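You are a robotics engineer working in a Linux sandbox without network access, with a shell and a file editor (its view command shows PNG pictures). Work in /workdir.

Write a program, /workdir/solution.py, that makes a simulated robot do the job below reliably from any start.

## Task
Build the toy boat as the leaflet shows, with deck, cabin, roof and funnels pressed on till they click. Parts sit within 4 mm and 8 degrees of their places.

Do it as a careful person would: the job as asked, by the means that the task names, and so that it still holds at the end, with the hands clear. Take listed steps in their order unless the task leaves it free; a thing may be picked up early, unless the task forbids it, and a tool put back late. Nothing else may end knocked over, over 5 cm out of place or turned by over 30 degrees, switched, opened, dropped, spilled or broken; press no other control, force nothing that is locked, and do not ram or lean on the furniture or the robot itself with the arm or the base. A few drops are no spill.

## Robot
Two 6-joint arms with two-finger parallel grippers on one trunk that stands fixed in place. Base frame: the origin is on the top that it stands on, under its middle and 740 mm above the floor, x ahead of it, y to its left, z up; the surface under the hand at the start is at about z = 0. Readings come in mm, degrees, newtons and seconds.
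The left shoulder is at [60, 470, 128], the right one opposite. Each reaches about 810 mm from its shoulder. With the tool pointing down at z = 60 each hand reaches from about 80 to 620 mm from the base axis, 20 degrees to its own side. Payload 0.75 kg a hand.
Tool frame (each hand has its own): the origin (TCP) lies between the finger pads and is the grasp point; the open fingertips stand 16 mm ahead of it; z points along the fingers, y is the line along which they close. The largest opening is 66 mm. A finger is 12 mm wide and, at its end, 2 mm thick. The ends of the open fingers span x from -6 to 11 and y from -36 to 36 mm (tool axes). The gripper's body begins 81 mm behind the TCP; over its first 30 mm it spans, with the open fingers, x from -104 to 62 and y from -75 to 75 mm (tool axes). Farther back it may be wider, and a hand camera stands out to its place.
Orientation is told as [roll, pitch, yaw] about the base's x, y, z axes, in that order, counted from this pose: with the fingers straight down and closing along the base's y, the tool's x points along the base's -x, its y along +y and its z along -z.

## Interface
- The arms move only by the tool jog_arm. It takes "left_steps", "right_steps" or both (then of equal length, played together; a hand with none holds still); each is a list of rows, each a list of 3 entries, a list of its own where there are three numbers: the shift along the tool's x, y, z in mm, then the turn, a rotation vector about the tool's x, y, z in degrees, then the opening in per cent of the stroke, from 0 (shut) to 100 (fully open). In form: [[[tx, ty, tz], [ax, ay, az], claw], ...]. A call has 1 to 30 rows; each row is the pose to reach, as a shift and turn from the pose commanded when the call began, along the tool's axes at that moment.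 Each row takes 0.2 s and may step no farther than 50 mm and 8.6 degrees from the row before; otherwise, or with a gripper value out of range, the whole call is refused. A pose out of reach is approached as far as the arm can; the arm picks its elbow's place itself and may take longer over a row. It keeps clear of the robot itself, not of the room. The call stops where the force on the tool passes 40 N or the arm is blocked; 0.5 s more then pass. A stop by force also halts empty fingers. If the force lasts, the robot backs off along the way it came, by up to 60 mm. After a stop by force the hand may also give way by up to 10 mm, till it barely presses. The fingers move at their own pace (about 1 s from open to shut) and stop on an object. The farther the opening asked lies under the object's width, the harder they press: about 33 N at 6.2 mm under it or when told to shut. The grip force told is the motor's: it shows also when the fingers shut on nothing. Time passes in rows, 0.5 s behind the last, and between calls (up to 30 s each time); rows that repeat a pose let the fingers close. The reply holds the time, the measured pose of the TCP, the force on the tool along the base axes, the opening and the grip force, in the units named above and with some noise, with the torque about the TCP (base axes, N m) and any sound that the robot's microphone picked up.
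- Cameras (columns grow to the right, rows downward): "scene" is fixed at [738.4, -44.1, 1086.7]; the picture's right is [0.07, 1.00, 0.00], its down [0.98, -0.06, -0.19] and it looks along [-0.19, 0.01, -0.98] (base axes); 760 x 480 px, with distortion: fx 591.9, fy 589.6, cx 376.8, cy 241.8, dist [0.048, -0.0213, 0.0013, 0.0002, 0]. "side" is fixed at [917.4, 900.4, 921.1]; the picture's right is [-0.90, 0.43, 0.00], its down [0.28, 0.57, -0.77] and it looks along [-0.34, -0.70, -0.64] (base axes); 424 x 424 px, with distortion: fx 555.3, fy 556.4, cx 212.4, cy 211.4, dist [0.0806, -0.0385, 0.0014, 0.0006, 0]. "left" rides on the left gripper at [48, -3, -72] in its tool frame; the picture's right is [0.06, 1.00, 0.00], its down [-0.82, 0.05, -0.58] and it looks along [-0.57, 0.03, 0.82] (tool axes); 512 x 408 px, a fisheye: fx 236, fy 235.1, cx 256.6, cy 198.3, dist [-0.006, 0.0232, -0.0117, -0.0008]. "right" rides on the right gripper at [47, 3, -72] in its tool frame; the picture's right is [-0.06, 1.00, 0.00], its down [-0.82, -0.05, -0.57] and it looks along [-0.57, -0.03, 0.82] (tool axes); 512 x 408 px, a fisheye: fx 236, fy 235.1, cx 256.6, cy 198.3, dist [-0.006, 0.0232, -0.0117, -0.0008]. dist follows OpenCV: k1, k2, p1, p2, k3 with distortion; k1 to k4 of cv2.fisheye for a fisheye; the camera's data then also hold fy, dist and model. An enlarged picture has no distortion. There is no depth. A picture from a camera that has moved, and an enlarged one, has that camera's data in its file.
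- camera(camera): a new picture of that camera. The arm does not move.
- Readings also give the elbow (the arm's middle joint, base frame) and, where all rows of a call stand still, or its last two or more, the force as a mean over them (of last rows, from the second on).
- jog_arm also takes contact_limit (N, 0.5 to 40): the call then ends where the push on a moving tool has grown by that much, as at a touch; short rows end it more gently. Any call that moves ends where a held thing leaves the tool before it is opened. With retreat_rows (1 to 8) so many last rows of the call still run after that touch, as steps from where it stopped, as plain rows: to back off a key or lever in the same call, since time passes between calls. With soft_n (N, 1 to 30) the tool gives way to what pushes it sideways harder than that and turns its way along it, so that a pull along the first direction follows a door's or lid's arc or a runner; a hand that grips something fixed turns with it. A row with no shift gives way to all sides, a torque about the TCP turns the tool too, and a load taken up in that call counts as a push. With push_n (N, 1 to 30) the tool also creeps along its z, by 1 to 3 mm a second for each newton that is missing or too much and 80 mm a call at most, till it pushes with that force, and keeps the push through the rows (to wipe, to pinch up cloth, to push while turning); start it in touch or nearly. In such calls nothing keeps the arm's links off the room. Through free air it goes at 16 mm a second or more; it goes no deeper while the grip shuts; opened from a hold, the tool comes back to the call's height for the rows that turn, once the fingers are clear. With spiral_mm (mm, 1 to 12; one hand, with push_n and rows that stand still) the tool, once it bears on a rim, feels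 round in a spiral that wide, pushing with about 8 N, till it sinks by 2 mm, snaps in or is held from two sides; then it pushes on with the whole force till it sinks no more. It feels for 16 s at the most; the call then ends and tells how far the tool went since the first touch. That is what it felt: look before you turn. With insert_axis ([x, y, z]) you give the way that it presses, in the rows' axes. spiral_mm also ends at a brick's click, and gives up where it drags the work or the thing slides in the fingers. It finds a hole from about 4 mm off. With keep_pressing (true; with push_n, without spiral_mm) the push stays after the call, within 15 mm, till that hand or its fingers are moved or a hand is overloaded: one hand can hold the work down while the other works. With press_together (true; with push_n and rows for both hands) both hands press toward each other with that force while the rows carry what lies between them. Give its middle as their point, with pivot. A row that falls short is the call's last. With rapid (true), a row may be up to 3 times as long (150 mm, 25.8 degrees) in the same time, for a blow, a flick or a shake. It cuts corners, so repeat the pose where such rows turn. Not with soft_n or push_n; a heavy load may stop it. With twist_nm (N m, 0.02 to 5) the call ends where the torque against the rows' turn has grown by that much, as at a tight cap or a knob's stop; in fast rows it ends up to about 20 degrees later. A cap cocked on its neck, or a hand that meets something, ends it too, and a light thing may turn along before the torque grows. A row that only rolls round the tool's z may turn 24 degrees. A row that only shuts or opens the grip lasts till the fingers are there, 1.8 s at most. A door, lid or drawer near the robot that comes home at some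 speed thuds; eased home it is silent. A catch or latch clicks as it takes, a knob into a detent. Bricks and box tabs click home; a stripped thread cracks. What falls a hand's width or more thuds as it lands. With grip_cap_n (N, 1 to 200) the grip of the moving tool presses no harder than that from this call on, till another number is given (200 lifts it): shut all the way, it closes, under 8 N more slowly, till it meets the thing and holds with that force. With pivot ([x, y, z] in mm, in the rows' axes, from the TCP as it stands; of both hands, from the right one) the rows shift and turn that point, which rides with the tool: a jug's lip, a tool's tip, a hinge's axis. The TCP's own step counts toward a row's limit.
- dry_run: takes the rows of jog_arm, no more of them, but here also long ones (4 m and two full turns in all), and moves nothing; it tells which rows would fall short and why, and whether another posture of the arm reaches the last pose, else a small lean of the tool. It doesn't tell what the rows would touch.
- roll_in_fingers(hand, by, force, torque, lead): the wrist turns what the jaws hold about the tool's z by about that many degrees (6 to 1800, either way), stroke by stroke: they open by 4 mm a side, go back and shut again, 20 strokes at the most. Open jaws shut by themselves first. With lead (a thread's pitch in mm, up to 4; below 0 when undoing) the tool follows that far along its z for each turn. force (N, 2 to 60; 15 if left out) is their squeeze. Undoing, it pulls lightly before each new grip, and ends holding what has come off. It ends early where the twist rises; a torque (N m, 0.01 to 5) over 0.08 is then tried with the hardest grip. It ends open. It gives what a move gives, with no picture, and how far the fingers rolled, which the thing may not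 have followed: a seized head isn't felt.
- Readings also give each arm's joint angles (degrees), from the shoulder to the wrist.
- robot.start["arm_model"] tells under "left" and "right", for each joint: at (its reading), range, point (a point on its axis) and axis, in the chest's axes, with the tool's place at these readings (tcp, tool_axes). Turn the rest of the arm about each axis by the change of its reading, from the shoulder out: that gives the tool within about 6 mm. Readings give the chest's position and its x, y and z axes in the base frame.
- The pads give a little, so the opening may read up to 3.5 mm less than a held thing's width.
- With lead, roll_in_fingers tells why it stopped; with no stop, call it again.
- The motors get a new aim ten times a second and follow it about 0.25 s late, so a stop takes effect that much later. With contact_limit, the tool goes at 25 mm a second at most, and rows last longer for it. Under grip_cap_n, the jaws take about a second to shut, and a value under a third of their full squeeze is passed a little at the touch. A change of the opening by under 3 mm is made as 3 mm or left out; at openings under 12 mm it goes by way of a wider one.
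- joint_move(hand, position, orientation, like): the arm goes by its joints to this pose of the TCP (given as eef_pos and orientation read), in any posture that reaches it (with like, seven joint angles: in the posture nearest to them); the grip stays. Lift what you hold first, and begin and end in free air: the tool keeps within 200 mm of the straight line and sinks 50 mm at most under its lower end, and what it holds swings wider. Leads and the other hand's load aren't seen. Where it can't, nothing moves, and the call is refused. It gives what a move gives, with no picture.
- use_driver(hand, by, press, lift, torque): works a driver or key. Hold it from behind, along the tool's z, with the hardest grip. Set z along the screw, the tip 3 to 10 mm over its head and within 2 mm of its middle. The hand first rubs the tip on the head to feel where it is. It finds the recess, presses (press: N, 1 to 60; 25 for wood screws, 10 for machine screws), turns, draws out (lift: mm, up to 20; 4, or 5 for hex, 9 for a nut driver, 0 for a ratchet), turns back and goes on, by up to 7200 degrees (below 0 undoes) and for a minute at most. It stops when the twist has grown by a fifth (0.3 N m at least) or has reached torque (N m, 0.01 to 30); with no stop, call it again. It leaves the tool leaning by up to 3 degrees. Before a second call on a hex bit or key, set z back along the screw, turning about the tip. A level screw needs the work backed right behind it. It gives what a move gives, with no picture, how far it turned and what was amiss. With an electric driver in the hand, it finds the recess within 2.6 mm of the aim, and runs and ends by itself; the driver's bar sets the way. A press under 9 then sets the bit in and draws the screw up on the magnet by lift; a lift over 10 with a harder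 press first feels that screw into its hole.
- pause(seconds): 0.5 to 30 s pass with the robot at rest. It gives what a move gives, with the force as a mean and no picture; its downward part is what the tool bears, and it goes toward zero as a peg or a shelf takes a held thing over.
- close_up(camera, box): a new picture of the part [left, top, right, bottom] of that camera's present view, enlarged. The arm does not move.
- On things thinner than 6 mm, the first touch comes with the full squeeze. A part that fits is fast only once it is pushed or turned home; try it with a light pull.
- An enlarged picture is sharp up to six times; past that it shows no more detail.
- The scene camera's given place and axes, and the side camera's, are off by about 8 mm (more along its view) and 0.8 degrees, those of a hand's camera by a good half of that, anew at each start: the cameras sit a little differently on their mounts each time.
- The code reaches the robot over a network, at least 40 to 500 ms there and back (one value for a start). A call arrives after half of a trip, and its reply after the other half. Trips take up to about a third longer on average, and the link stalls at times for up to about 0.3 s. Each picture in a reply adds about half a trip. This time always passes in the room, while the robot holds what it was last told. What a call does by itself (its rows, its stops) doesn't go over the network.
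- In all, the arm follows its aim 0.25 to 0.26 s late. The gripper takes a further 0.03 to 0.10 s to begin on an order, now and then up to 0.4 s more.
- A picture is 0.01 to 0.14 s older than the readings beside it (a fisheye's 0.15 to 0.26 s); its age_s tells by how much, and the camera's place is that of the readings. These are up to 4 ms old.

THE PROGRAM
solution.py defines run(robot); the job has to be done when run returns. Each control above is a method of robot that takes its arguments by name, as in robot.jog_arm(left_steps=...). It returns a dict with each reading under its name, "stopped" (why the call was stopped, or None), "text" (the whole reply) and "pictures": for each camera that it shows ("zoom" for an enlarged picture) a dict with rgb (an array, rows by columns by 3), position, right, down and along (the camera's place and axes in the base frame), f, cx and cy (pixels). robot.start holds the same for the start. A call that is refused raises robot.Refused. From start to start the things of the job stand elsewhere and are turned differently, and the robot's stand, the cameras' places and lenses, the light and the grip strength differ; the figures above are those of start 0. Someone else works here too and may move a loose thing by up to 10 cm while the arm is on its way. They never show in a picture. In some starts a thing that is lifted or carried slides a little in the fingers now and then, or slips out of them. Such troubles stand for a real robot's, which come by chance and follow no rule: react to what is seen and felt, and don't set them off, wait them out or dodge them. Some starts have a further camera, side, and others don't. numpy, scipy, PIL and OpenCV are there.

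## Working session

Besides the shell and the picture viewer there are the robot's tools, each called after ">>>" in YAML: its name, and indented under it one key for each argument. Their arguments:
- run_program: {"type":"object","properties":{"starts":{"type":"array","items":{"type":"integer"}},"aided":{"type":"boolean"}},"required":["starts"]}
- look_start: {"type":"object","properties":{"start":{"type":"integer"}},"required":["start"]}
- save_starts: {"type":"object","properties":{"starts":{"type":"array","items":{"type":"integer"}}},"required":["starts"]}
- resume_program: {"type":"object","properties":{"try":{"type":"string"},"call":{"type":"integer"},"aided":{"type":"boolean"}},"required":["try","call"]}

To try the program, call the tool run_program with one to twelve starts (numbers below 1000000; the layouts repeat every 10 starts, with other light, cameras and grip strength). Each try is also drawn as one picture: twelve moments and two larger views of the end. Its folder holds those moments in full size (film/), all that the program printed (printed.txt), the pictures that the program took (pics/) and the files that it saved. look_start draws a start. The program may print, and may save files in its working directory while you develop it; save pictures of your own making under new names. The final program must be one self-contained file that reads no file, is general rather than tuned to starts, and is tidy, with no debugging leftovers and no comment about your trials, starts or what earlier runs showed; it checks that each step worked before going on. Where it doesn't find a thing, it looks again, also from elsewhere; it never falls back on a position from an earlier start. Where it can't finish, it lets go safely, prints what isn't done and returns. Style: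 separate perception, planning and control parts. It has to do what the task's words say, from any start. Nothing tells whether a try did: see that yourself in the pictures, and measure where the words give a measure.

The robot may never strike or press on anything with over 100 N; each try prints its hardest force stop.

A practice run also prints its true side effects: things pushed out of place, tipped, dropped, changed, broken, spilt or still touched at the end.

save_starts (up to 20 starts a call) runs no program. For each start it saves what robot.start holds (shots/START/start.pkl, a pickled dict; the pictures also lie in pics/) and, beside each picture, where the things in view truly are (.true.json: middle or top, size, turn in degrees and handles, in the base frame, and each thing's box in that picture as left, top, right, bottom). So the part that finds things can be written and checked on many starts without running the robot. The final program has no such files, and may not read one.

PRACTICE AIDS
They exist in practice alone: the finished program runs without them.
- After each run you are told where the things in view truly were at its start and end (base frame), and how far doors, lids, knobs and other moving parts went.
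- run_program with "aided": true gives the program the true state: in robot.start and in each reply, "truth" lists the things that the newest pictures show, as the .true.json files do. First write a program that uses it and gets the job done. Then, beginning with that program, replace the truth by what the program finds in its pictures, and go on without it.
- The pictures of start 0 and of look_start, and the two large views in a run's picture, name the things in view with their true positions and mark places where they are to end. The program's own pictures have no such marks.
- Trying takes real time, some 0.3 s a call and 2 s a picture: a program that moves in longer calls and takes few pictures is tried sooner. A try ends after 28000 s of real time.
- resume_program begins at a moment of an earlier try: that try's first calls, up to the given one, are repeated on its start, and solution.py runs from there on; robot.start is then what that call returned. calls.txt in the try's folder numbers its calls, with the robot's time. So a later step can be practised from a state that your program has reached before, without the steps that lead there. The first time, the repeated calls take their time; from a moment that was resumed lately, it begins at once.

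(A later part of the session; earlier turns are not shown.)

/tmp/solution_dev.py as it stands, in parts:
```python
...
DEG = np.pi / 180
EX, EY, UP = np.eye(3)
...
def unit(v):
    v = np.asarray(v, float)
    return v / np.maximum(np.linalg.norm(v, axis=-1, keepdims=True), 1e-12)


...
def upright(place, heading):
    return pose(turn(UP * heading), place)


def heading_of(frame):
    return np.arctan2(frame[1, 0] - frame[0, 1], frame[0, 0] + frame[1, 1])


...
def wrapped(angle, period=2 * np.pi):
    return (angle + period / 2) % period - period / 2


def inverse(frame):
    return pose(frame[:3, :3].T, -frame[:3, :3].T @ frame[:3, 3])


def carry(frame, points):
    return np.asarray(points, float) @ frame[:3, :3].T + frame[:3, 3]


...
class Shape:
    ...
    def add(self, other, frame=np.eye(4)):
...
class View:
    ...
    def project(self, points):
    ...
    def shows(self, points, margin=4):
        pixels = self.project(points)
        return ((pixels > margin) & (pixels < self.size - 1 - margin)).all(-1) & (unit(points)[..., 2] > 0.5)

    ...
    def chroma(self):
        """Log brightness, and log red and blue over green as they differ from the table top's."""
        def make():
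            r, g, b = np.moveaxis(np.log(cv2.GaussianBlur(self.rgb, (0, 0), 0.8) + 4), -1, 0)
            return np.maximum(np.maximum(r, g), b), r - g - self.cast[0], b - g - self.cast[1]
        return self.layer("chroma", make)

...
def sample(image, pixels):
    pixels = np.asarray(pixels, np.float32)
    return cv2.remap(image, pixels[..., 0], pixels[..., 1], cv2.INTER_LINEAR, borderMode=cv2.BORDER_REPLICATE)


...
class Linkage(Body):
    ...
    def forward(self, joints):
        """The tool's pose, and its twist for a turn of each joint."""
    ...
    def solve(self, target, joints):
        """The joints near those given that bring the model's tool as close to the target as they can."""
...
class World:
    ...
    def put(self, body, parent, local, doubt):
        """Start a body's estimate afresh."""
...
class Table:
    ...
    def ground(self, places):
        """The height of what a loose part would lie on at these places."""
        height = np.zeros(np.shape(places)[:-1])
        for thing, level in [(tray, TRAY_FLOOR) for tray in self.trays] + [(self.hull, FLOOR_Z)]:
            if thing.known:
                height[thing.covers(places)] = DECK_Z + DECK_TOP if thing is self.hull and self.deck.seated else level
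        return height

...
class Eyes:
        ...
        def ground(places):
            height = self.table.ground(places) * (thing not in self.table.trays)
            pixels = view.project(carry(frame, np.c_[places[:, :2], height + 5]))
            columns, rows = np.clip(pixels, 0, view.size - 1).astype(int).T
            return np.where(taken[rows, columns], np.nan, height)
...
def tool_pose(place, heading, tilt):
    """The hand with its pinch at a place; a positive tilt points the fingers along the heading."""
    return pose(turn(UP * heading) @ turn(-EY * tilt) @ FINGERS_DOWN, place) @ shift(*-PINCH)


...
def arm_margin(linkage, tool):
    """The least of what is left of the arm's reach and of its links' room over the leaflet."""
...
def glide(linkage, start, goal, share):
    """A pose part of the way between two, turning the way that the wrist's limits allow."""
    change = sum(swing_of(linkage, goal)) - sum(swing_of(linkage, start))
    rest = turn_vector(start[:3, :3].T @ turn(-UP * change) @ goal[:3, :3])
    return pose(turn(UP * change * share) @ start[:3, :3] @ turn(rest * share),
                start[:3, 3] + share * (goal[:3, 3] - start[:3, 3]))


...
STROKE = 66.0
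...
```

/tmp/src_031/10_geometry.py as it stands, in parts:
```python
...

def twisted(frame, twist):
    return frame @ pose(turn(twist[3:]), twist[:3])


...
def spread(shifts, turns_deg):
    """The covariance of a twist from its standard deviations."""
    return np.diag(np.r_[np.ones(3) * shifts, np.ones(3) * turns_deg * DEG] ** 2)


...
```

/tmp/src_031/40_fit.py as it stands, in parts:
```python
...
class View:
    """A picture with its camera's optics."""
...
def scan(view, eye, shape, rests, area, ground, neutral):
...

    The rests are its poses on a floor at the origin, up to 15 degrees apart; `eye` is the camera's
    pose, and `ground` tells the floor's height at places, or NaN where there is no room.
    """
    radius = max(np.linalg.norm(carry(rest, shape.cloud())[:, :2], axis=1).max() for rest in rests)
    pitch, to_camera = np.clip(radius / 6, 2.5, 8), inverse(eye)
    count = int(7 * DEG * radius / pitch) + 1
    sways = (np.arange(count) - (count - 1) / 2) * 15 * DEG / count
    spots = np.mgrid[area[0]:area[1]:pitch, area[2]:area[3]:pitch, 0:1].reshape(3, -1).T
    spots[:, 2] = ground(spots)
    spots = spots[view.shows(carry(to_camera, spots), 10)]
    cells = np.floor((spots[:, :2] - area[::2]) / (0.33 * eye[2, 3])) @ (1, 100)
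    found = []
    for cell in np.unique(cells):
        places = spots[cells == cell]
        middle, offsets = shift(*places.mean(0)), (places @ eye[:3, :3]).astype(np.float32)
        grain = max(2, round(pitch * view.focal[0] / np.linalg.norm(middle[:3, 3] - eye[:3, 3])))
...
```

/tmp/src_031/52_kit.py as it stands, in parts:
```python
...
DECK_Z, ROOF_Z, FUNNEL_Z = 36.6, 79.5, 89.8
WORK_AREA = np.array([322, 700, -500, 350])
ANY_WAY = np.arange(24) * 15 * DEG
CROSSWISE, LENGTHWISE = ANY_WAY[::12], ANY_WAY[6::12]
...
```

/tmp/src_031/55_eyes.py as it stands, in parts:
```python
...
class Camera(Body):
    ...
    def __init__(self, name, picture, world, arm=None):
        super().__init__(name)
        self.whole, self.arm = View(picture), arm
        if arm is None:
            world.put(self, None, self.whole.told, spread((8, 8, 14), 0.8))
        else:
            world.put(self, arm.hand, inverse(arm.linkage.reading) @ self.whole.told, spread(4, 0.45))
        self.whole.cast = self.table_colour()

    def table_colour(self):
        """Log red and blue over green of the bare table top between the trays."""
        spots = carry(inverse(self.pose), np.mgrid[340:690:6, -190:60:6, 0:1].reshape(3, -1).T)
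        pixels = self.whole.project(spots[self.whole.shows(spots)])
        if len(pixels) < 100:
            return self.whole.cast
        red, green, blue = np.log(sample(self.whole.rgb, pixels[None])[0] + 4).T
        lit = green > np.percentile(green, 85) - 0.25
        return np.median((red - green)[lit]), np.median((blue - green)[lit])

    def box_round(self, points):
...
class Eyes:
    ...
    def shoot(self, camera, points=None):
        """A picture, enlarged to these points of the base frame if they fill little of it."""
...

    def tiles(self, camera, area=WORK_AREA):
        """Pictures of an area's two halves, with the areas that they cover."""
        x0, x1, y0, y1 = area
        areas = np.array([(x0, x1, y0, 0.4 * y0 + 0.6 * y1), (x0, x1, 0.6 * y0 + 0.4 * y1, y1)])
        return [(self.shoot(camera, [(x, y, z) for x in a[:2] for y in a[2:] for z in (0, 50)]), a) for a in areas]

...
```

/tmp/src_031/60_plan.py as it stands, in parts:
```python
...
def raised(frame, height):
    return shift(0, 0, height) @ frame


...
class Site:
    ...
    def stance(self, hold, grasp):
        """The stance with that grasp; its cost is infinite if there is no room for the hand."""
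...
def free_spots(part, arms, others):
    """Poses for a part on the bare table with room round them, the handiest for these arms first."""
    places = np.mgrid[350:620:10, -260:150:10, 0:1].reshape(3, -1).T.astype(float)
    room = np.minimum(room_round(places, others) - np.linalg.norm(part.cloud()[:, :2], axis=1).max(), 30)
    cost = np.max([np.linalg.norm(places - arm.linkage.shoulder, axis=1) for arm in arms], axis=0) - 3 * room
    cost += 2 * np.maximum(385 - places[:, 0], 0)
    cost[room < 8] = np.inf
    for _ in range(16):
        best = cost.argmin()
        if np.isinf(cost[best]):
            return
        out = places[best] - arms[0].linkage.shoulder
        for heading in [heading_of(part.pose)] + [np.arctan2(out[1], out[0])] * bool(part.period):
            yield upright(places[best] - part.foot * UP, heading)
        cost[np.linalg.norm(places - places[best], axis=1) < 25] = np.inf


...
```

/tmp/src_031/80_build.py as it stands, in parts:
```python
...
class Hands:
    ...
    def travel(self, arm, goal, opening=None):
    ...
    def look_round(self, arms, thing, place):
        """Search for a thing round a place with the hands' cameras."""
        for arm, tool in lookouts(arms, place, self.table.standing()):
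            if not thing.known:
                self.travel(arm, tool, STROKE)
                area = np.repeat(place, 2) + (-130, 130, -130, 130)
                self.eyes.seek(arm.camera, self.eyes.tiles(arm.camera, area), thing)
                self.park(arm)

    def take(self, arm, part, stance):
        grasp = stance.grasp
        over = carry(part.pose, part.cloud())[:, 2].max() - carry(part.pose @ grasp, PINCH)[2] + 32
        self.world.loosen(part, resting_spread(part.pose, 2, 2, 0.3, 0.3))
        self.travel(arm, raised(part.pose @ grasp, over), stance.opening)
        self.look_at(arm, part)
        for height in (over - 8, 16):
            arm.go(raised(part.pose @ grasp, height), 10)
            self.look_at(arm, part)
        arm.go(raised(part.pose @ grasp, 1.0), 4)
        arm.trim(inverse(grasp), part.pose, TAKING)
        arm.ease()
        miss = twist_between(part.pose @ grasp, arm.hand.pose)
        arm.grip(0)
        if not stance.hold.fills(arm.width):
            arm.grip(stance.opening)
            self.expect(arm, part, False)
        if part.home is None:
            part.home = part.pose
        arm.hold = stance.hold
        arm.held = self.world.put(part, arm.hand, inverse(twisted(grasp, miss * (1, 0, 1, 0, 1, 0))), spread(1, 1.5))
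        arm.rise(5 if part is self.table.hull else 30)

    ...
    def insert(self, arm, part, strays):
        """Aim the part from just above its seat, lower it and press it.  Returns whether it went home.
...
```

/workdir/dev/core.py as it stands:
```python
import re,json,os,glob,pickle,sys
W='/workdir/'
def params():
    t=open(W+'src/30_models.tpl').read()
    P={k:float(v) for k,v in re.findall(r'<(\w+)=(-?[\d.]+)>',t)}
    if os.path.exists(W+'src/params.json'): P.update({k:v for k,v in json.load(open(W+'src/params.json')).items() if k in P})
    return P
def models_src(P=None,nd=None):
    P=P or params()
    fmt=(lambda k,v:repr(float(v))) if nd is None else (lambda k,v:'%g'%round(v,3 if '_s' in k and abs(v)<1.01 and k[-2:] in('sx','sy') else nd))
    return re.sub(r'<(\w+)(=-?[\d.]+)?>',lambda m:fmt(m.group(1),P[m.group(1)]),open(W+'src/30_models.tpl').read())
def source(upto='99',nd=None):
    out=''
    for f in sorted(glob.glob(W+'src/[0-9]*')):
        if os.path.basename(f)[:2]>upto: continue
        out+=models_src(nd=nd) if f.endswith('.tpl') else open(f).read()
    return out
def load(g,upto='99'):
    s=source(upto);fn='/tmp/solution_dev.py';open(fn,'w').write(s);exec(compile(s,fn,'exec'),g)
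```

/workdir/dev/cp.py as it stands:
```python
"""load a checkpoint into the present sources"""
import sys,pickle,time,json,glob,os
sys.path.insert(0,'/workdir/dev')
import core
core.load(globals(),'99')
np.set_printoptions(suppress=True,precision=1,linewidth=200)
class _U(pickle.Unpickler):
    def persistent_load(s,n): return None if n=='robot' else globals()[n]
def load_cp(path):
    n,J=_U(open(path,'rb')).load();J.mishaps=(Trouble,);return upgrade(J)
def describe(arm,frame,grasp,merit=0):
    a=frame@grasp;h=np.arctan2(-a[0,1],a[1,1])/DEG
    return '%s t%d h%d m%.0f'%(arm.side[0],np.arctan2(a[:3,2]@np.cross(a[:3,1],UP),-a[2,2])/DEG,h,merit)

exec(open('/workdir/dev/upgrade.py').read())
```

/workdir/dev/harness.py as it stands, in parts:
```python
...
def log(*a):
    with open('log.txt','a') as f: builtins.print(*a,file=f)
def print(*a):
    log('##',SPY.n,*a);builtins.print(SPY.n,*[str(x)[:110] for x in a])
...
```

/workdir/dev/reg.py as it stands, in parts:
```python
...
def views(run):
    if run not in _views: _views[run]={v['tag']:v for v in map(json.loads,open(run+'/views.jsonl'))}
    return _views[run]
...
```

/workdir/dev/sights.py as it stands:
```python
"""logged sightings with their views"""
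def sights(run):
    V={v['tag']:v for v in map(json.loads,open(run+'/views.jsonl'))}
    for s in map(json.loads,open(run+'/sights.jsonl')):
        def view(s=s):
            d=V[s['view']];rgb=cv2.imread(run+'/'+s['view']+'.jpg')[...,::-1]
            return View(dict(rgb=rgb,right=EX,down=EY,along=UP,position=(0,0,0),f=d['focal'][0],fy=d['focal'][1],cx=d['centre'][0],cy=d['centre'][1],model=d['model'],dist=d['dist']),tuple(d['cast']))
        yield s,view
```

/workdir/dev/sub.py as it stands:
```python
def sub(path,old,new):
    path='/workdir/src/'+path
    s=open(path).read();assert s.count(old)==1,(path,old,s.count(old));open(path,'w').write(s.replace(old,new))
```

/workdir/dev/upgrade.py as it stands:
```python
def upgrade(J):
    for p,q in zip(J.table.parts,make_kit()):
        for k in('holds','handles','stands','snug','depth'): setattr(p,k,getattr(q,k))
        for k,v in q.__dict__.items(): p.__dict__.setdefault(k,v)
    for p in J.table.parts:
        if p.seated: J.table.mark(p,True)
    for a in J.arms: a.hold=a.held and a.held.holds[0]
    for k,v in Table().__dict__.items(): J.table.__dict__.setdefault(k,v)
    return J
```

```bash
cd /workdir && cp -r src /tmp/src_031 && cat > /tmp/t10.py <<'E'
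exec(open('/workdir/dev/cp.py').read());exec(open('/workdir/dev/sights.py').read())
np.set_printoptions(precision=2)
for run in sorted(glob.glob('runs/031*')):
    cps=sorted(glob.glob(run+'/cp_*.pkl'),key=lambda f:int(f.split('_')[-1][:-4]))
    J=load_cp(cps[0]);out={}
    spots=np.mgrid[335:690:6,-480:400:6,0:1].reshape(3,-1).T
    spots=spots[J.table.ground(spots)==0]
    seen=set()
    for s,view in sights(run):
        if s['cam'] in('left','right') and s['view'] not in seen and len(out.get(s['cam'],[]))<5:
            seen.add(s['view']);v=view()
            if v.model!='fisheye': continue
            p=carry(inverse(np.array(s['campose'])),spots);px=v.project(p[v.shows(p)])
            if len(px)<50: continue
            r,g,b=np.log(sample(v.rgb,px[None])[0]+4).T
            lit=(g>np.percentile(g,85)-0.25)&(g>np.log(64))
            out.setdefault(s['cam'],[]).append((np.median((r-g)[lit]),np.median((b-g)[lit]),lit.sum()))
    for a in J.arms: print(run[-2:],a.side[0],np.array(a.camera.whole.cast),'|',' '.join('%.2f,%.2f(%d)'%x for x in out.get(a.side,[])))
E
python /tmp/t10.py
```

```text
43 r [ 0.   -0.12] | 0.00,-0.12(990) 0.01,-0.14(426) 0.01,-0.13(1222) 0.01,-0.13(1319) 0.01,-0.13(1268)
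43 l [ 0.13 -0.16] | 0.14,-0.15(1803) 0.14,-0.15(1587) 0.14,-0.15(2189) 0.14,-0.15(2077) 0.14,-0.16(1495)
44 r [-0.03 -0.05] | -0.03,-0.05(1196) -0.02,-0.06(1287) -0.03,-0.06(1227) -0.03,-0.06(1199) -0.03,-0.06(869)
44 l [-0.   -0.07] | -0.00,-0.07(1508) -0.00,-0.07(1991) -0.00,-0.07(1831) -0.00,-0.07(1406) 0.00,-0.07(1244)
45 r [-0.03 -0.09] | -0.02,-0.10(1152) -0.01,-0.11(1508)
45 l [ 0.01 -0.04] | 0.00,-0.09(2047) 0.00,-0.11(1782) 0.00,-0.11(2161) 0.00,-0.11(1526) 0.01,-0.11(1433)
46 r [ 0.08 -0.16] | 0.08,-0.17(1291) 0.08,-0.17(1361) 0.08,-0.17(1311) 0.08,-0.17(1286)
46 l [ 0.13 -0.18] | 0.06,-0.16(1926) 0.06,-0.17(1658) 0.06,-0.18(2096) 0.06,-0.17(2226) 0.06,-0.18(1730)
47 r [ 0.05 -0.14] | 0.05,-0.14(805) 0.05,-0.14(1202) 0.05,-0.15(1247) 0.05,-0.15(1181)
47 l [ 0.04 -0.12] | 0.04,-0.12(1951) 0.04,-0.12(1583) 0.04,-0.12(2037) 0.04,-0.12(1859) 0.04,-0.12(1242)
48 r [ 0.04 -0.1 ] | 0.04,-0.10(1051) 0.04,-0.10(1355) 0.04,-0.11(1456) 0.04,-0.11(1449) 0.04,-0.11(1447)
48 l [ 0.   -0.07] | 0.01,-0.06(1660) 0.01,-0.06(1475) 0.01,-0.06(1870) 0.01,-0.06(1952) 0.01,-0.06(1327)
49 r [-0.01 -0.08] | -0.01,-0.08(874) -0.01,-0.09(454) -0.01,-0.07(1177) -0.01,-0.08(1467) -0.01,-0.08(1372)
49 l [ 0.02 -0.08] | 0.03,-0.08(2034) 0.03,-0.08(1648) 0.03,-0.08(2222) 0.03,-0.08(2165) 0.03,-0.08(1424)
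50 r [ 0.07 -0.13] | 0.07,-0.13(1312) 0.08,-0.14(1447)
50 l [ 0.   -0.11] | 0.01,-0.11(1932) 0.01,-0.11(1675) 0.01,-0.11(1300) 0.01,-0.12(1454)
51 r [ 0.06 -0.12] | 0.06,-0.12(1214) 0.07,-0.13(554) 0.06,-0.12(1063) 0.07,-0.13(1358) 0.07,-0.12(1291)
51 l [ 0.08 -0.12] | 0.09,-0.12(1906) 0.08,-0.12(1689) 0.08,-0.12(2074) 0.08,-0.12(1703) 0.08,-0.12(1386)
52 r [ 0.01 -0.08] | 
52 l [ 0.28 -0.31] | 
53 r [ 0.03 -0.13] | 0.03,-0.13(989) 0.04,-0.15(549) 0.03,-0.14(1323) 0.03,-0.14(1069) 0.04,-0.15(1411)
53 l [ 0.06 -0.14] | 0.07,-0.14(1807) 0.07,-0.14(1672) 0.07,-0.14(2125) 0.07,-0.14(2025) 0.07,-0.14(1476)
54 r [ 0.01 -0.12] | 0.01,-0.12(747)
54 l [ 0.03 -0.16] | 
```

```bash
cd /workdir && cat > /tmp/e1.py <<'E'
import sys;sys.path.insert(0,'/workdir/dev')
from sub import sub
sub('55_eyes.py','''        self.whole, self.arm = View(picture), arm
        if arm is None:
            world.put(self, None, self.whole.told, spread((8, 8, 14), 0.8))
        else:
            world.put(self, arm.hand, inverse(arm.linkage.reading) @ self.whole.told, spread(4, 0.45))
        self.whole.cast = self.table_colour()

    def table_colour(self):
        """Log red and blue over green of the bare table top between the trays."""
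        spots = carry(inverse(self.pose), np.mgrid[340:690:6, -190:60:6, 0:1].reshape(3, -1).T)
        pixels = self.whole.project(spots[self.whole.shows(spots)])
        if len(pixels) < 100:
            return self.whole.cast
        red, green, blue = np.log(sample(self.whole.rgb, pixels[None])[0] + 4).T
        lit = green > np.percentile(green, 85) - 0.25
        return np.median((red - green)[lit]), np.median((blue - green)[lit])
''','''        self.whole, self.arm, self.balanced = View(picture), arm, False
        if arm is None:
            world.put(self, None, self.whole.told, spread((8, 8, 14), 0.8))
            self.balance(self.whole, grid(MIDDLE_AREA, 6))
        else:
            world.put(self, arm.hand, inverse(arm.linkage.reading) @ self.whole.told, spread(4, 0.45))

    def balance(self, view, spots):
        """Learn the colour cast from these places on the bare table top, if the view shows enough of them."""
        spots = carry(inverse(self.pose), spots)
        pixels = view.project(spots[view.shows(spots)])
        if len(pixels) > 100:
            red, green, blue = np.log(sample(view.rgb, pixels[None])[0] + 4).T
            lit = green > max(np.percentile(green, 85) - 0.25, np.log(50))
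            if lit.sum() > 100:
                self.whole.cast, self.balanced = (np.median((red - green)[lit]), np.median((blue - green)[lit])), True
''')
sub('55_eyes.py','''    def tiles(self, camera, area=WORK_AREA):''','''    def balance(self, camera):
        """Learn a hand camera's colour cast when it first is over the table."""
        if not camera.balanced:
            spots = grid(WORK_AREA + (10, -10, 0, 0), 6)
            camera.balance(self.shoot(camera), spots[self.table.ground(spots) == 0])

    def tiles(self, camera, area=WORK_AREA):''')
sub('52_kit.py','''WORK_AREA = np.array([322, 700, -500, 350])
''','''WORK_AREA, MIDDLE_AREA = np.array([322, 700, -500, 350]), np.array([340, 690, -190, 60])
''')
sub('10_geometry.py','''def twisted(frame, twist):''','''def grid(area, pitch):
    """Places on the table top within an area's least and greatest x and y."""
    return np.mgrid[area[0]:area[1]:pitch, area[2]:area[3]:pitch, 0:1].reshape(3, -1).T.astype(float)


def twisted(frame, twist):''')
sub('40_fit.py','spots = np.mgrid[area[0]:area[1]:pitch, area[2]:area[3]:pitch, 0:1].reshape(3, -1).T','spots = grid(area, pitch)')
sub('60_plan.py','places = np.mgrid[350:620:10, -260:150:10, 0:1].reshape(3, -1).T.astype(float)','places = grid((350, 620, -260, 150), 10)')
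sub('80_build.py','''                self.travel(arm, tool, STROKE)
''','''                self.travel(arm, tool, STROKE)
                self.eyes.balance(arm.camera)
''')
sub('80_build.py','''        self.travel(arm, raised(part.pose @ grasp, over), stance.opening)
''','''        self.travel(arm, raised(part.pose @ grasp, over), stance.opening)
        self.eyes.balance(arm.camera)
''')
E
python /tmp/e1.py; cat >> dev/upgrade.py <<'E'
_up=upgrade
def upgrade(J):
    for c in J.eyes.fixed+[a.camera for a in J.arms]: c.__dict__.setdefault('balanced',False)
    return _up(J)
E
grep -l -E "slipped|left the|leaves" runs/0[12]*/log.txt runs/03*/log.txt | while read f; do echo == $f; grep -n -E -B3 -A3 "slipped|left the" $f | cut -c1-260 | head -24; done; ls runs/031_start54/pics | tail -5; cat dev/tr.py | head -20
```

```text
== runs/030_start41/log.txt
175-right_eef_pos: [540.7, -389.7, 60.4]
176-right_orientation: [2.2, -0.1, 6.1]
177-right_wrist_force: [0.4, 0.5, -0.6]
178:   ! 274 jog_arm stopped in row 6 (right hand): the held thing left the tool; the commanded pose is now the measured one {}
179:## 274 Trouble: the right arm was stopped in row 6 (right hand): the held thing left the tool
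180-     see 279 scene white buoy m0.82 c0.21 s1.00 [ 3.2 -1.8 -0.6] [-0.9 -0.8  0. ]
181-     see 280 scene white buoy m0.66 c0.15 s1.00 [ 4.5 -3.7 -0.1] [-3.1 -1.2  0. ]
182-   found 281 scene deck m0.90 c0.61 [ 524.6 -395.8    4.5] h-171 lean0
== runs/031_start43/log.txt
189-right_eef_pos: [529.6, -370.7, 60.1]
190-right_orientation: [0.2, 9.9, -2.6]
191-right_wrist_force: [1.2, 0.2, 1.
192:   ! 293 jog_arm stopped in row 6 (right hand): the held thing left the tool; the commanded pose is now the measured one {}
193:## 293 Trouble: the right arm was stopped in row 6 (right hand): the held thing left the tool
194-     see 298 scene white buoy m0.76 c0.38 s1.00 [ 1.5 -0.6 -1.1] [ 0.4 -1.   0.1]
195-   found 298 scene deck m0.86 c0.91 [ 513.6 -370.7    3.5] h173 lean0
196-== checkpoint call 298 t 580.6 real 786 cpu 127
== runs/031_start54/log.txt
123-right_eef_pos: [595.8, -323.5, 117.8]
124-right_orientation: [1.7, -7.6, -8.7]
125-right_wrist_force: [-2.3, 0.5, -0
126:   ! 198 jog_arm stopped in row 6 (right hand): the held thing left the tool; the commanded pose is now the measured one {}
127:## 198 Trouble: the right arm was stopped in row 6 (right hand): the held thing left the tool
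128-     see 203 scene white buoy m0.67 c0.21 s1.00 [ 0.5 -2.3 -1. ] [ 0.3 -0.7  0.2]
129-     see 204 scene white buoy m0.70 c0.17 s1.00 [ 2.1 -1.   0.1] [ 1.8 -1.1  0.2]
130-   found 207 scene fore weight m0.74 c0.15 [ 459.4 -106.8    5.2] h36 lean1
288_zoom.png
289_zoom.json
289_zoom.png
290_scene.json
290_scene.png
import json,sys,numpy as np
# changes of the true places through a run
run=sys.argv[1];pat=sys.argv[2] if len(sys.argv)>2 else '';seen=[]
for l in open(f'runs/{run}/truth.jsonl'):
    n,t,cam,T=json.loads(l)
    for x in T:
        if pat not in x['name']: continue
        key=(x['name'],tuple(x['centre']),x['tilt'])
        if not any(k[0]==key[0] and np.linalg.norm(np.subtract(k[1],key[1]))<(2.5 if pat else 12) for k in seen[-40:]):
            seen.append(key)
            if n>20: print(n,t,cam,x['name'],x['centre'],x['yaw'],x['tilt'])
```

```bash
cd /workdir && python dev/tr.py 031_start54 weight; sed -n 112,140p runs/031_start54/log.txt | cut -c1-200; ls runs/031_start54/pics | sed -n '/^19[0-9]\|^20[0-9]/p' | grep png | tr '\n' ' '; cat dev/mont.py dev/draw.py
```

```text
149 255.8 right ballast weight [433.0, -90.0, 51.0] 125.0 1
151 258.4 right ballast weight [432.0, -89.0, 30.0] 125.0 1
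160 268.8 right ballast weight [432.0, -90.0, 27.0] 126.0 2
175 311.6 right ballast weight [432.0, -90.0, 17.0] 125.0 2
202 356.4 scene ballast weight [611.0, -299.0, 12.0] 145.0 90
     trim True 1 calls 5s [-0.2 -0.4 -2.7] -> [ 0.6  0.9 -0.8] [ 0.1 -0.2  0. ] sag [-0.0, -1.49, -0.41, -0.02, -0.1, -0.02]
   held 14.8
time_s: 349.5
left_eef_pos: [350.3, 544.4, 211.0]
left_orientation: [-0.8, 0.3, 17.3]
left_wrist_force: [0.0, -0.7, -0.4]
left_torque: [0.03, 0.02, 0.03]
left_grip_width: 46.4
left_grip_force: 0.1
left_joint angles: [-14.9, -10.9, 0.0, 105.3, 0.8, 85.9, 2.3]
left_elbow: [62.1, 470.1, 434.0]
right_eef_pos: [595.8, -323.5, 117.8]
right_orientation: [1.7, -7.6, -8.7]
right_wrist_force: [-2.3, 0.5, -0
   ! 198 jog_arm stopped in row 6 (right hand): the held thing left the tool; the commanded pose is now the measured one {}
## 198 Trouble: the right arm was stopped in row 6 (right hand): the held thing left the tool
     see 203 scene white buoy m0.67 c0.21 s1.00 [ 0.5 -2.3 -1. ] [ 0.3 -0.7  0.2]
     see 204 scene white buoy m0.70 c0.17 s1.00 [ 2.1 -1.   0.1] [ 1.8 -1.1  0.2]
   found 207 scene fore weight m0.74 c0.15 [ 459.4 -106.8    5.2] h36 lean1
== checkpoint call 207 t 356.4 real 521 cpu 70
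## 207 Trouble: no arm can take the fore weight to the boat where it stands
     see 209 scene white buoy m0.68 c0.24 s1.00 [ 0.5 -2.1 -1. ] [ 0.3 -0.8  0.2]
     see 210 scene white buoy m0.72 c0.16 s1.00 [ 2.5 -0.9  1.3] [ 0.9 -1.1  0.2]
== checkpoint call 210 t 356.4 real 527 cpu 73
     see 212 scene white buoy m0.69 c0.25 s1.00 [ 0.9 -2.  -0.9] [ 0.3 -1.1  0.2]
     see 213 scene white buoy m0.70 c0.17 s1.00 [ 2. -1. -0.] [ 2.1 -1.2  0.2]
== checkpoint call 213 t 356.4 real 555 cpu 88
## 213 Trouble: no arm can take the fore weight to the boat where it stands
     see 215 scene white buoy m0.67 c0.23 s1.00 [ 0.7 -2.  -0.9] [ 0.4 -1.1  0.2]
196_zoom.png 207_zoom.png import cv2,numpy as np,sys
def mont(ims,out,cols=3,scale=1):
    ims=[cv2.imread(f) if isinstance(f,str) else f for f in ims]
    h=max(i.shape[0] for i in ims); w=max(i.shape[1] for i in ims)
    ims=[cv2.copyMakeBorder(i,0,h-i.shape[0],0,w-i.shape[1],0) for i in ims]
    cols=min(cols,len(ims))
    while len(ims)%cols: ims.append(np.zeros_like(ims[0]))
    M=np.vstack([np.hstack(ims[k:k+cols]) for k in range(0,len(ims),cols)])
    if scale!=1: M=cv2.resize(M,None,fx=scale,fy=scale,interpolation=cv2.INTER_AREA if scale<1 else cv2.INTER_CUBIC)
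    cv2.imwrite(out,M)
if __name__=='__main__': mont(sys.argv[3:],sys.argv[1],int(sys.argv[2]))
import cv2,numpy as np
def overlay(view,items,scale=1.5,text='',crop=None):
    im=(255*(view.rgb[...,::-1]/255.)**0.75).astype(np.uint8);im=cv2.resize(im,None,fx=scale,fy=scale,interpolation=cv2.INTER_CUBIC)
    allp=[]
    for it in items:
        if hasattr(it,'detail'):
            o,sl,w,res=it.detail;px=o.in_picture(view,it.frame)[0];good=w>0.25*np.percentile(w,80)
        elif isinstance(it,tuple):
            o,fr=it;px=o.in_picture(view,fr)[0];good=None
        else: continue
        allp.append(px)
        for k,p in enumerate(px):
            c=(255,255,0) if good is None else (0,255,0) if good[k] else (255,0,255)
            q=((p+.5)*scale-.5)*16;cv2.circle(im,(int(q[0]),int(q[1])),12,c,-1,cv2.LINE_AA,4)
    if crop and allp:
        p=np.vstack(allp)*scale;c=(p.min(0)+p.max(0))/2;h=crop//2
        im=cv2.getRectSubPix(im,(crop,crop),(float(int(c[0]))+.5,float(int(c[1]))+.5))
    cv2.putText(im,text,(5,18),0,.5,(0,255,255),1,cv2.LINE_AA);return im
```

```bash
cd /workdir && cat /tmp/t9.py; cat > /tmp/t11.py <<'E'
exec(open('/workdir/dev/cp.py').read());exec(open('/workdir/dev/sights.py').read())
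import pickle
rows=[]
for run in sorted(glob.glob('runs/027*')+glob.glob('runs/03*')+glob.glob('runs/026*')):
    if not os.path.exists(run+'/sights.jsonl'): continue
    T=[json.loads(l) for l in open(run+'/truth.jsonl')]
    for s,view in sights(run):
        if s['body']!='captain' or s['cam'] not in('left','right') or s['slack']>3: continue
        tr=[(abs(n-s['n']),x) for n,t,c,X in T for x in X if x['name']=='toy captain']
        d,x=min(tr,key=lambda a:a[0])
        if d>0: continue
        v=view();fr=np.array(s['frame']);cam=np.array(s['campose'])
        est=heading_of(cam@fr)/DEG
        rows.append(dict(run=run,n=s['n'],held=s['held'],frame=fr,err=wrapped((x['yaw']-est)*DEG)/DEG,match=s['match'],tag=s['view'],s=s))
pickle.dump(rows,open('/tmp/capt.pkl','wb'));print(len(rows))
print(' '.join('%s:%d:%s%.0f'%(r['run'][-2:],r['n'],'h' if r['held'] else '',r['err']) for r in rows))
E
python /tmp/t11.py
```

```text
exec(open('/workdir/dev/cp.py').read());exec(open('/workdir/dev/sights.py').read())
from mont import mont
ims=[]
for run in sorted(glob.glob('runs/031*'))[:11:2]:
    T=[json.loads(l) for l in open(run+'/truth.jsonl')];row=[]
    S=[(s,v) for s,v in sights(run) if s['body']=='captain' and s['cam']=='left' and s['slack']==1]
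    for s,view in [S[k] for k in (0,2,3,4,-1)]:
        v=view();f=np.array(s['frame']);q=next(q for r in T if r[0]>=s['n'] for q in r[3] if 'captain' in q['name'])
        f=f@upright((0,0,0),q['yaw']*DEG-heading_of(np.array(s['campose'])@f))
        a,z=np.meshgrid(np.arange(-180,90,1.0)*DEG,np.arange(38,26,-.125))
        im=sample(v.rgb,v.project(carry(f,np.stack([7.7*np.cos(a),7.7*np.sin(a),z],-1))))
        im=np.clip(im*110/np.percentile(im[30:70],70),0,255).astype(np.uint8)[...,::-1].copy();im[:6,::30]=255;im[::16,:5]=255;row.append(im)
    ims+=row
mont(ims,'/tmp/m.png',5)
161
23:470:1 23:472:1 23:474:1 23:482:h0 23:484:h1 23:487:h1 23:491:1 27:571:-1 27:573:-1 27:575:-1 27:585:h-1 27:587:h-1 27:593:h-1 27:597:-1 33:508:-0 33:510:-0 33:512:-0 33:520:h0 33:522:h0 33:528:h0 33:532:0 34:460:0 34:462:0 34:464:0 34:471:h-1 34:473:h-1 34:479:h-1 34:483:-1 35:522:-1 35:524:-1 35:526:-1 35:533:h-1 35:535:h-0 35:539:h-1 35:543:-2 35:551:-2 35:553:-2 35:555:-2 35:562:h-2 35:564:h-2 35:567:h-2 35:571:-2 36:566:-0 36:568:-0 36:570:-0 36:579:h0 36:581:h1 36:587:h1 36:591:0 37:517:-0 37:519:-0 37:521:-0 37:529:h1 37:531:h0 37:537:h-0 37:541:1 38:489:0 38:491:0 38:493:0 38:500:h0 38:502:h0 38:508:h0 38:512:0 39:464:0 39:466:0 39:468:0 39:476:h-0 39:478:h-0 39:482:h-0 39:486:-0 40:488:-0 40:490:-0 40:492:-0 40:500:h-0 40:502:h1 40:511:h1 40:515:0 41:542:0 41:544:0 41:546:0 41:555:h1 41:557:h0 41:563:h0 41:567:-0 42:472:-1 42:474:-1 42:476:-1 42:483:h-0 42:485:h-0 42:489:h-0 42:493:-1 43:530:-1 43:532:-1 43:534:-1 43:541:h-1 43:543:h-1 43:552:h-1 43:556:-1 44:551:1 44:553:1 44:555:1 44:562:h0 44:564:h-0 44:573:h0 44:577:1 45:476:1 45:478:1 45:480:1 45:488:h1 45:490:h1 45:497:h1 45:501:0 46:532:-0 46:534:-0 46:536:-0 46:545:h-16 46:547:h-15 46:552:h-16 46:556:-16 47:483:-1 47:485:-1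 47:487:-1 47:494:h-0 47:496:h0 47:501:h0 47:505:0 48:482:0 48:484:0 48:486:0 48:493:h0 48:495:h0 48:504:h1 48:508:1 49:493:0 49:495:0 49:497:0 49:505:h1 49:507:h-0 49:512:h0 49:516:-0 50:476:1 50:478:1 50:480:1 50:487:h25 50:489:h25 50:498:h24 50:502:25 51:506:1 51:508:1 51:510:1 51:517:h1 51:519:h1 51:524:h1 51:528:1 53:453:-1 53:455:-1 53:457:-1 53:464:h-0 53:466:h-0 53:473:h1 53:477:0
```

```bash
cd /workdir && cat > /tmp/t12.py <<'E'
exec(open('/workdir/dev/cp.py').read());exec(open('/workdir/dev/sights.py').read())
rows=pickle.load(open('/tmp/capt.pkl','rb'))
def getview(r):
    V={v['tag']:v for v in map(json.loads,open(r['run']+'/views.jsonl'))};d=V[r['tag']];rgb=cv2.imread(r['run']+'/'+r['tag']+'.jpg')[...,::-1]
    return View(dict(rgb=rgb,right=EX,down=EY,along=UP,position=(0,0,0),f=d['focal'][0],fy=d['focal'][1],cx=d['centre'][0],cy=d['centre'][1],model=d['model'],dist=d['dist']),tuple(d['cast']))
if __name__=='__main__':
  im=[]
  for r in rows:
    v=getview(r);frame=r['frame']@upright((0,0,0),r['err']*DEG)
    angles=np.arange(180)*2*DEG-np.pi;out=np.c_[np.cos(angles),np.sin(angles),0*angles]
    points=carry(frame,7.7*out+UP*(32.3+np.array([-.6,0,.6]))[:,None,None])
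    facing=-(unit(points[1])*(out@frame[:3,:3].T)).sum(1)
    light=sample(v.chroma()[0],v.project(points)).mean(0)
    dark=np.minimum(np.roll(light,5),np.roll(light,-5))-light
    row=np.clip(np.stack([128+dark*400]*3,-1),0,255);row[facing<0.3,0]=0;row[facing<0.1,1]=0
    if r['held']: row[:3]=255
    im.append(row)
  cv2.imwrite('/tmp/m.png',cv2.resize(np.array(im).astype(np.uint8),None,fx=5,fy=5,interpolation=cv2.INTER_NEAREST))
E
python /tmp/t12.py
```

```text
(no output)
```

View /tmp/m.png

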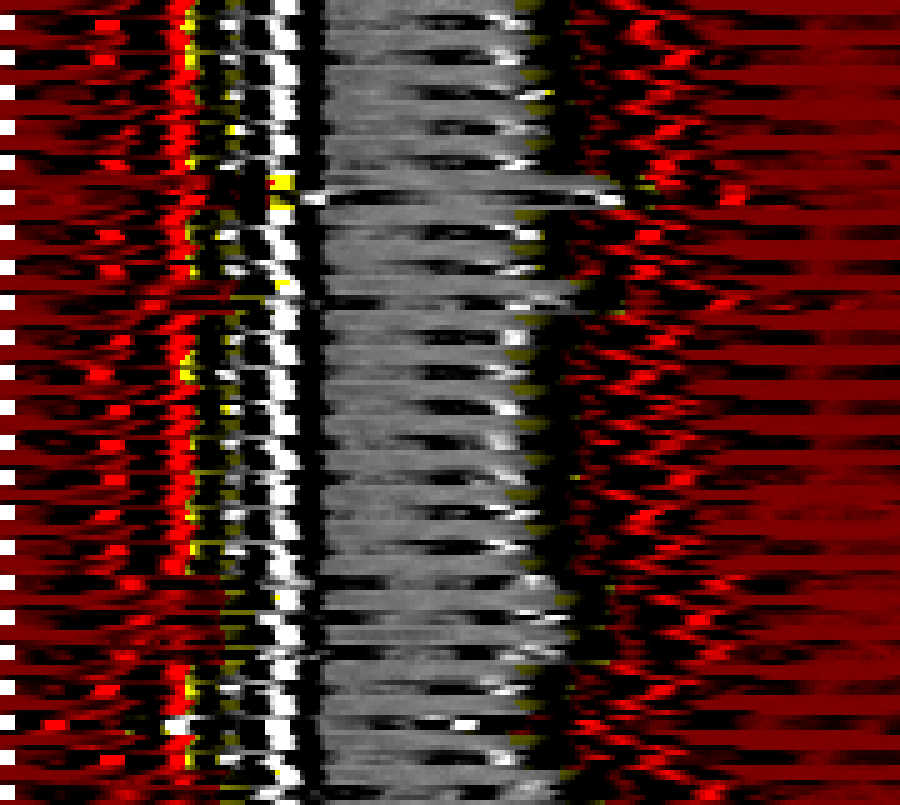

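```bash
cd /workdir && cat > /tmp/t13.py <<'E'
__name__='x';exec(open('/tmp/t12.py').read())
im=[];res=[]
for r in rows:
    v=getview(r);frame=r['frame']@upright((0,0,0),r['err']*DEG)
    angles=np.arange(180)*2*DEG-np.pi;out=np.c_[np.cos(angles),np.sin(angles),0*angles]
    points=carry(frame,7.7*out+UP*np.array([31.8,32.8,29,28.2])[:,None,None])
    facing=-(unit(points[1])*(out@frame[:3,:3].T)).sum(1)
    light=sample(v.chroma()[0],v.project(points)).reshape(2,2,-1).mean(1)
    d=np.minimum(np.roll(light,5,1),np.roll(light,-5,1))-light
    dark=np.minimum(d[0]-np.maximum(d[1],0),light[1]-light[0]+0.1)
    row=np.clip(np.stack([128+dark*200]*3,-1),0,255);row[facing<0.4,0]=0;row[facing<0.25,1]=0
    if r['held']: row[:3]=255
    im.append(row)
    eye=np.abs(angles/DEG+68)<7;eye2=np.abs(angles/DEG+112)<9
    res.append((r['held'],dark[eye].max(),facing[eye].mean(),dark[~eye&~eye2&(facing>0.4)&(np.abs(angles/DEG+68)>10)].max(),v.focal[0]/np.linalg.norm(frame[:3,3]),angles[eye][dark[eye].argmax()]/DEG))
cv2.imwrite('/tmp/m.png',cv2.resize(np.array(im).astype(np.uint8),None,fx=5,fy=5,interpolation=cv2.INTER_NEAREST))
res=np.array(res,float);np.set_printoptions(precision=2)
for h in(0,1):
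    q=res[res[:,0]==h];print(h,len(q));print(np.percentile(q[:,1:],[0,10,25,50,75,90,100],axis=0))
E
python /tmp/t13.py
```

```text
0 92
[[  0.58   0.13   0.     5.61 -70.  ]
 [  0.73   0.34   0.01   6.17 -68.  ]
 [  0.83   0.4    0.01   6.54 -68.  ]
 [  0.93   0.45   0.02   7.22 -68.  ]
 [  1.05   0.52   0.03   8.26 -66.  ]
 [  1.1    0.56   0.04   9.15 -66.  ]
 [  1.28   0.66   0.13   9.62 -66.  ]]
1 69
[[ -0.2    0.19  -0.02   2.   -74.  ]
 [ -0.01   0.47   0.05   2.16 -74.  ]
 [  0.05   0.5    0.12   2.26 -72.  ]
 [  0.23   0.6    0.2    6.15 -72.  ]
 [  0.49   0.63   0.28   6.59 -70.  ]
 [  0.63   0.64   0.36   6.76 -69.6 ]
 [  0.93   0.79   0.53   7.1  -62.  ]]
```

View /tmp/m.png

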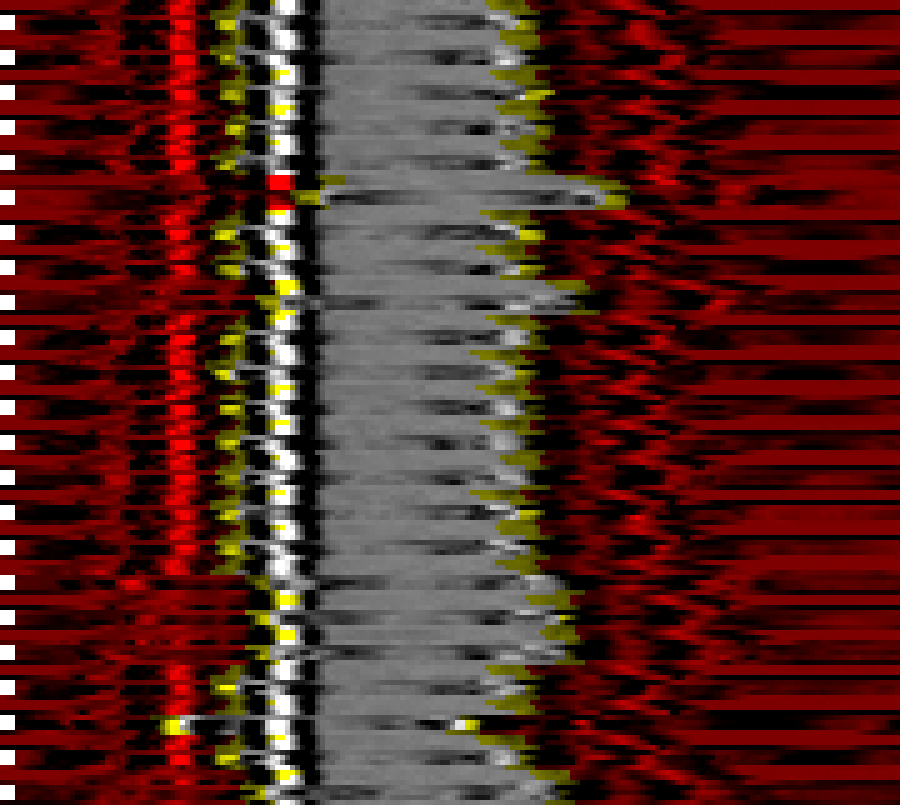

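```bash
cd /workdir && cat > /tmp/t14.py <<'E'
exec(open('/workdir/dev/cp.py').read())
J=load_cp('runs/031_start54/cp_207.pkl')
for a in J.arms:
    L=a.linkage;print(a.side,L.limits/DEG,L.lengths,L.shoulder)
L=J.arms[0].linkage
for place in[(400,-200,15),(550,-330,15),(400,-30,100)]:
  b=np.arctan2(place[1]-L.shoulder[1],place[0]-L.shoulder[0])
  for sw in(0,45,90,135):
    row=[]
    for t in(-45,-30,0,45,60):
        T=tool_pose(place,b+sw*DEG,t*DEG);j=L.joints
        st=L.forward(j)[0]
        for k in range(1,21): j=L.solve(glide(L,st,T,k/20),j)
        row.append('%s m%.0f'%(np.round(j[3:]/DEG).astype(int),arm_margin(L,T)))
    print(place,sw,*row,sep=' | ')
E
python /tmp/t14.py
```

```text
right [[-175.  175.]
 [-104.   70.]
 [   2.  178.]
 [-175.  175.]
 [-105.  126.]
 [-175.  175.]] [305.9 300.  199.7] [  59.9 -470.   128.1]
left [[-175.  175.]
 [-104.   70.]
 [   2.  178.]
 [-175.  175.]
 [-105.  126.]
 [-175.  175.]] [305.9 299.9 199.7] [ 59.9 470.  128.1]
(400, -200, 15) | 0 | [  0 123   0] m6 | [  0 101   0] m46 | [ 0 60  0] m89 | [-180   10  180] m100 | [-180   38  180] m-26
(400, -200, 15) | 45 | [-24 107 -33] m40 | [-17  91 -33] m52 | [  0  60 -45] m88 | [  71   41 -120] m155 | [  91   53 -143] m189
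(400, -200, 15) | 90 | [-43  76 -51] m7 | [-32  68 -61] m36 | [  0  59 -90] m86 | [  44   76 -128] m132 | [  53   86 -135] m122
(400, -200, 15) | 135 | [-72  41 -59] m-8 | [-43  38 -91] m21 | [   0   59 -135] m86 | [  24  107 -147] m43 | [  33  122 -143] m16
(550, -330, 15) | 0 | [  0 134   0] m-69 | [  0 125   0] m-29 | [ 0 70  0] m70 | [ 0 -3  0] m179 | [-180   29  180] m189
(550, -330, 15) | 45 | [-31 126 -47] m-34 | [-19 109 -40] m-2 | [  0  70 -45] m71 | [  64   42 -107] m171 | [  88   51 -132] m189
(550, -330, 15) | 90 | [-43  83 -61] m59 | [-30  76 -68] m67 | [  0  69 -90] m73 | [  43   83 -119] m60 | [  55   91 -123] m51
(550, -330, 15) | 135 | [-65  42 -72] m99 | [ -37   43 -101] m133 | [   0   69 -135] m75 | [  31  127 -133] m-31 | [  43  133 -128] m-58
(400, -30, 100) | 0 | [  0 138   0] m-125 | [  0 128   0] m-89 | [ 0 94  0] m4 | [ 0 16  0] m45 | [-180    9  180] m22
(400, -30, 100) | 45 | [-35 128 -52] m-89 | [-22 122 -48] m-63 | [  0  94 -45] m5 | [ 50  51 -85] m94 | [  75   52 -109] m99
(400, -30, 100) | 90 | [-44  99 -78] m-30 | [-30  96 -81] m-2 | [  0  93 -90] m7 | [  44   99 -102] m4 | [  58  103 -104] m2
(400, -30, 100) | 135 | [-51  51 -94] m-6 | [ -28   59 -115] m28 | [   0   92 -135] m9 | [  35  129 -127] m-87 | [  49  134 -120] m-108
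```

```bash
cd /workdir && grep -h -- "-- take" runs/03*/log.txt | sed -E 's/-- take [0-9]+ ([a-z ]+) \[.*\] (left|right) t(-?[0-9]+) .*/\1 \2 \3/' | sort | uniq -c | awk '{printf "%s; ", $0}' | tr -s ' '; echo; python - <<'E'
import json,glob,numpy as np
J=np.array([json.loads(l)['joints'] for f in glob.glob('/workdir/runs/03*/arm.jsonl') for l in open(f)])
print(np.degrees(np.percentile(J,[0,0.5,5,50,95,99.5,100],axis=0)).round())
P=json.load(open('/workdir/src/params.json'));print({k:round(v,2) for k,v in P.items() if k[:2] in('g_','u_','m_','s_')})
E
grep -E "see [0-9]+ right (aft|fore) weight" runs/031_start54/log.txt | cut -c1-60 | head -12; python dev/mont.py /tmp/m.png 3 $(ls runs/031_start54/view_01[34]*.jpg | head -3) $(ls runs/031_start54/view_019*.jpg | head -3)
```

```text
 3 aft funnel left 34; 4 aft funnel left 35; 4 aft funnel left 39; 3 aft funnel left 40; 7 aft weight right 10; 1 aft weight right 14; 3 aft weight right 15; 4 aft weight right 9; 12 axle right 10; 2 axle right 9; 2 cabin left 38; 8 cabin left 39; 4 cabin left 40; 1 captain left 23; 8 captain left 24; 1 captain left 25; 3 captain left 29; 1 captain left 30; 1 deck right -10; 8 deck right -9; 7 deck right 0; 1 fore funnel left 20; 2 fore funnel left 24; 4 fore funnel left 25; 1 fore funnel left 28; 2 fore funnel left 29; 4 fore funnel left 30; 7 fore weight right 10; 1 fore weight right 14; 3 fore weight right 15; 4 fore weight right 9; 4 hull right 10; 1 hull right 12; 2 hull right 14; 4 hull right 15; 5 hull right 9; 14 mast left 9; 1 orange buoy left 10; 1 orange buoy left 15; 5 orange buoy left 20; 4 orange buoy left 25; 1 orange buoy left 29; 12 orange buoy left 30; 13 orange buoy right 10; 11 orange buoy right 14; 4 orange buoy right 15; 1 orange buoy right 29; 1 orange buoy right 9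; 1 roof left 15; 7 roof left 34; 6 roof left 35; 1 roof right 19; 1 roof right 20; 8 white buoy left 25; 7 white buoy left 30; 13 white buoy right 10; 3 white buoy right 14; 13 white buoy right 9; 
[[ -17.  -13.   42.  -45.   15. -138.]
 [ -16.  -12.   47.  -30.   22. -135.]
 [ -15.  -11.   53.  -12.   32.  -88.]
 [  44.   34.   71.    1.   65.   -0.]
 [  56.   46.  112.   33.   84.  105.]
 [  60.   53.  127.   43.   98.  108.]
 [  60.   55.  130.   45.  106.  109.]]
{'s_ro': 7.06, 's_z': 23.58, 's_ri': 4.15, 'g_tx': 14.63, 'g_ty': 7.56, 's_r': 3.81, 's_z0': 48.76, 's_rc': 9.31, 's_fc': 1.68, 's_z1': 63.03, 's_r2': 3.98, 's_z2': 85.17, 's_rk': 5.8, 's_fk': 0.19, 'u_r': 10.44, 'u_b0': 20.28, 'u_b1': 26.95, 'u_ri': 7.81, 'm_r': 8.81, 'm_z': 19.97, 'm_rs': 7.25, 'm_zs': 26.99, 'm_rh': 7.66, 'm_zh': 22.97, 'm_fh': 6.55, 'm_zc': 36.23, 'm_rc': 8.28}
     see 139 right aft weight m0.76 c0.49 s1.00 [-1.9  2.6 -
     see 141 right aft weight m0.73 c0.47 s1.00 [ 0.3  0.2 -
     see 143 right aft weight m0.70 c0.43 s1.00 [0.4 0.2 0.3
     see 149 right aft weight m0.88 c0.53 s1.00 [ 0.8  0.2 -
     see 151 right aft weight m0.76 c0.17 s1.00 [0.  0.  0.5
     see 160 right aft weight m0.77 c0.29 s1.00 [-0.   0.1  
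     see 166 right aft weight m0.76 c0.31 s1.00 [-0.   0.  -
     see 175 right aft weight m0.80 c0.54 s0.84 [ 0.3 -0.1  
     see 179 right aft weight m0.87 c0.88 s0.85 [1.4 0.7 1.2
     see 188 right fore weight m0.71 c0.47 s1.00 [ 1.4 -2.3 
     see 190 right fore weight m0.64 c0.45 s1.00 [-0.4  0.  
     see 190 right fore weight wide m0.72 c0.35 s1.00 [-0.5 
```

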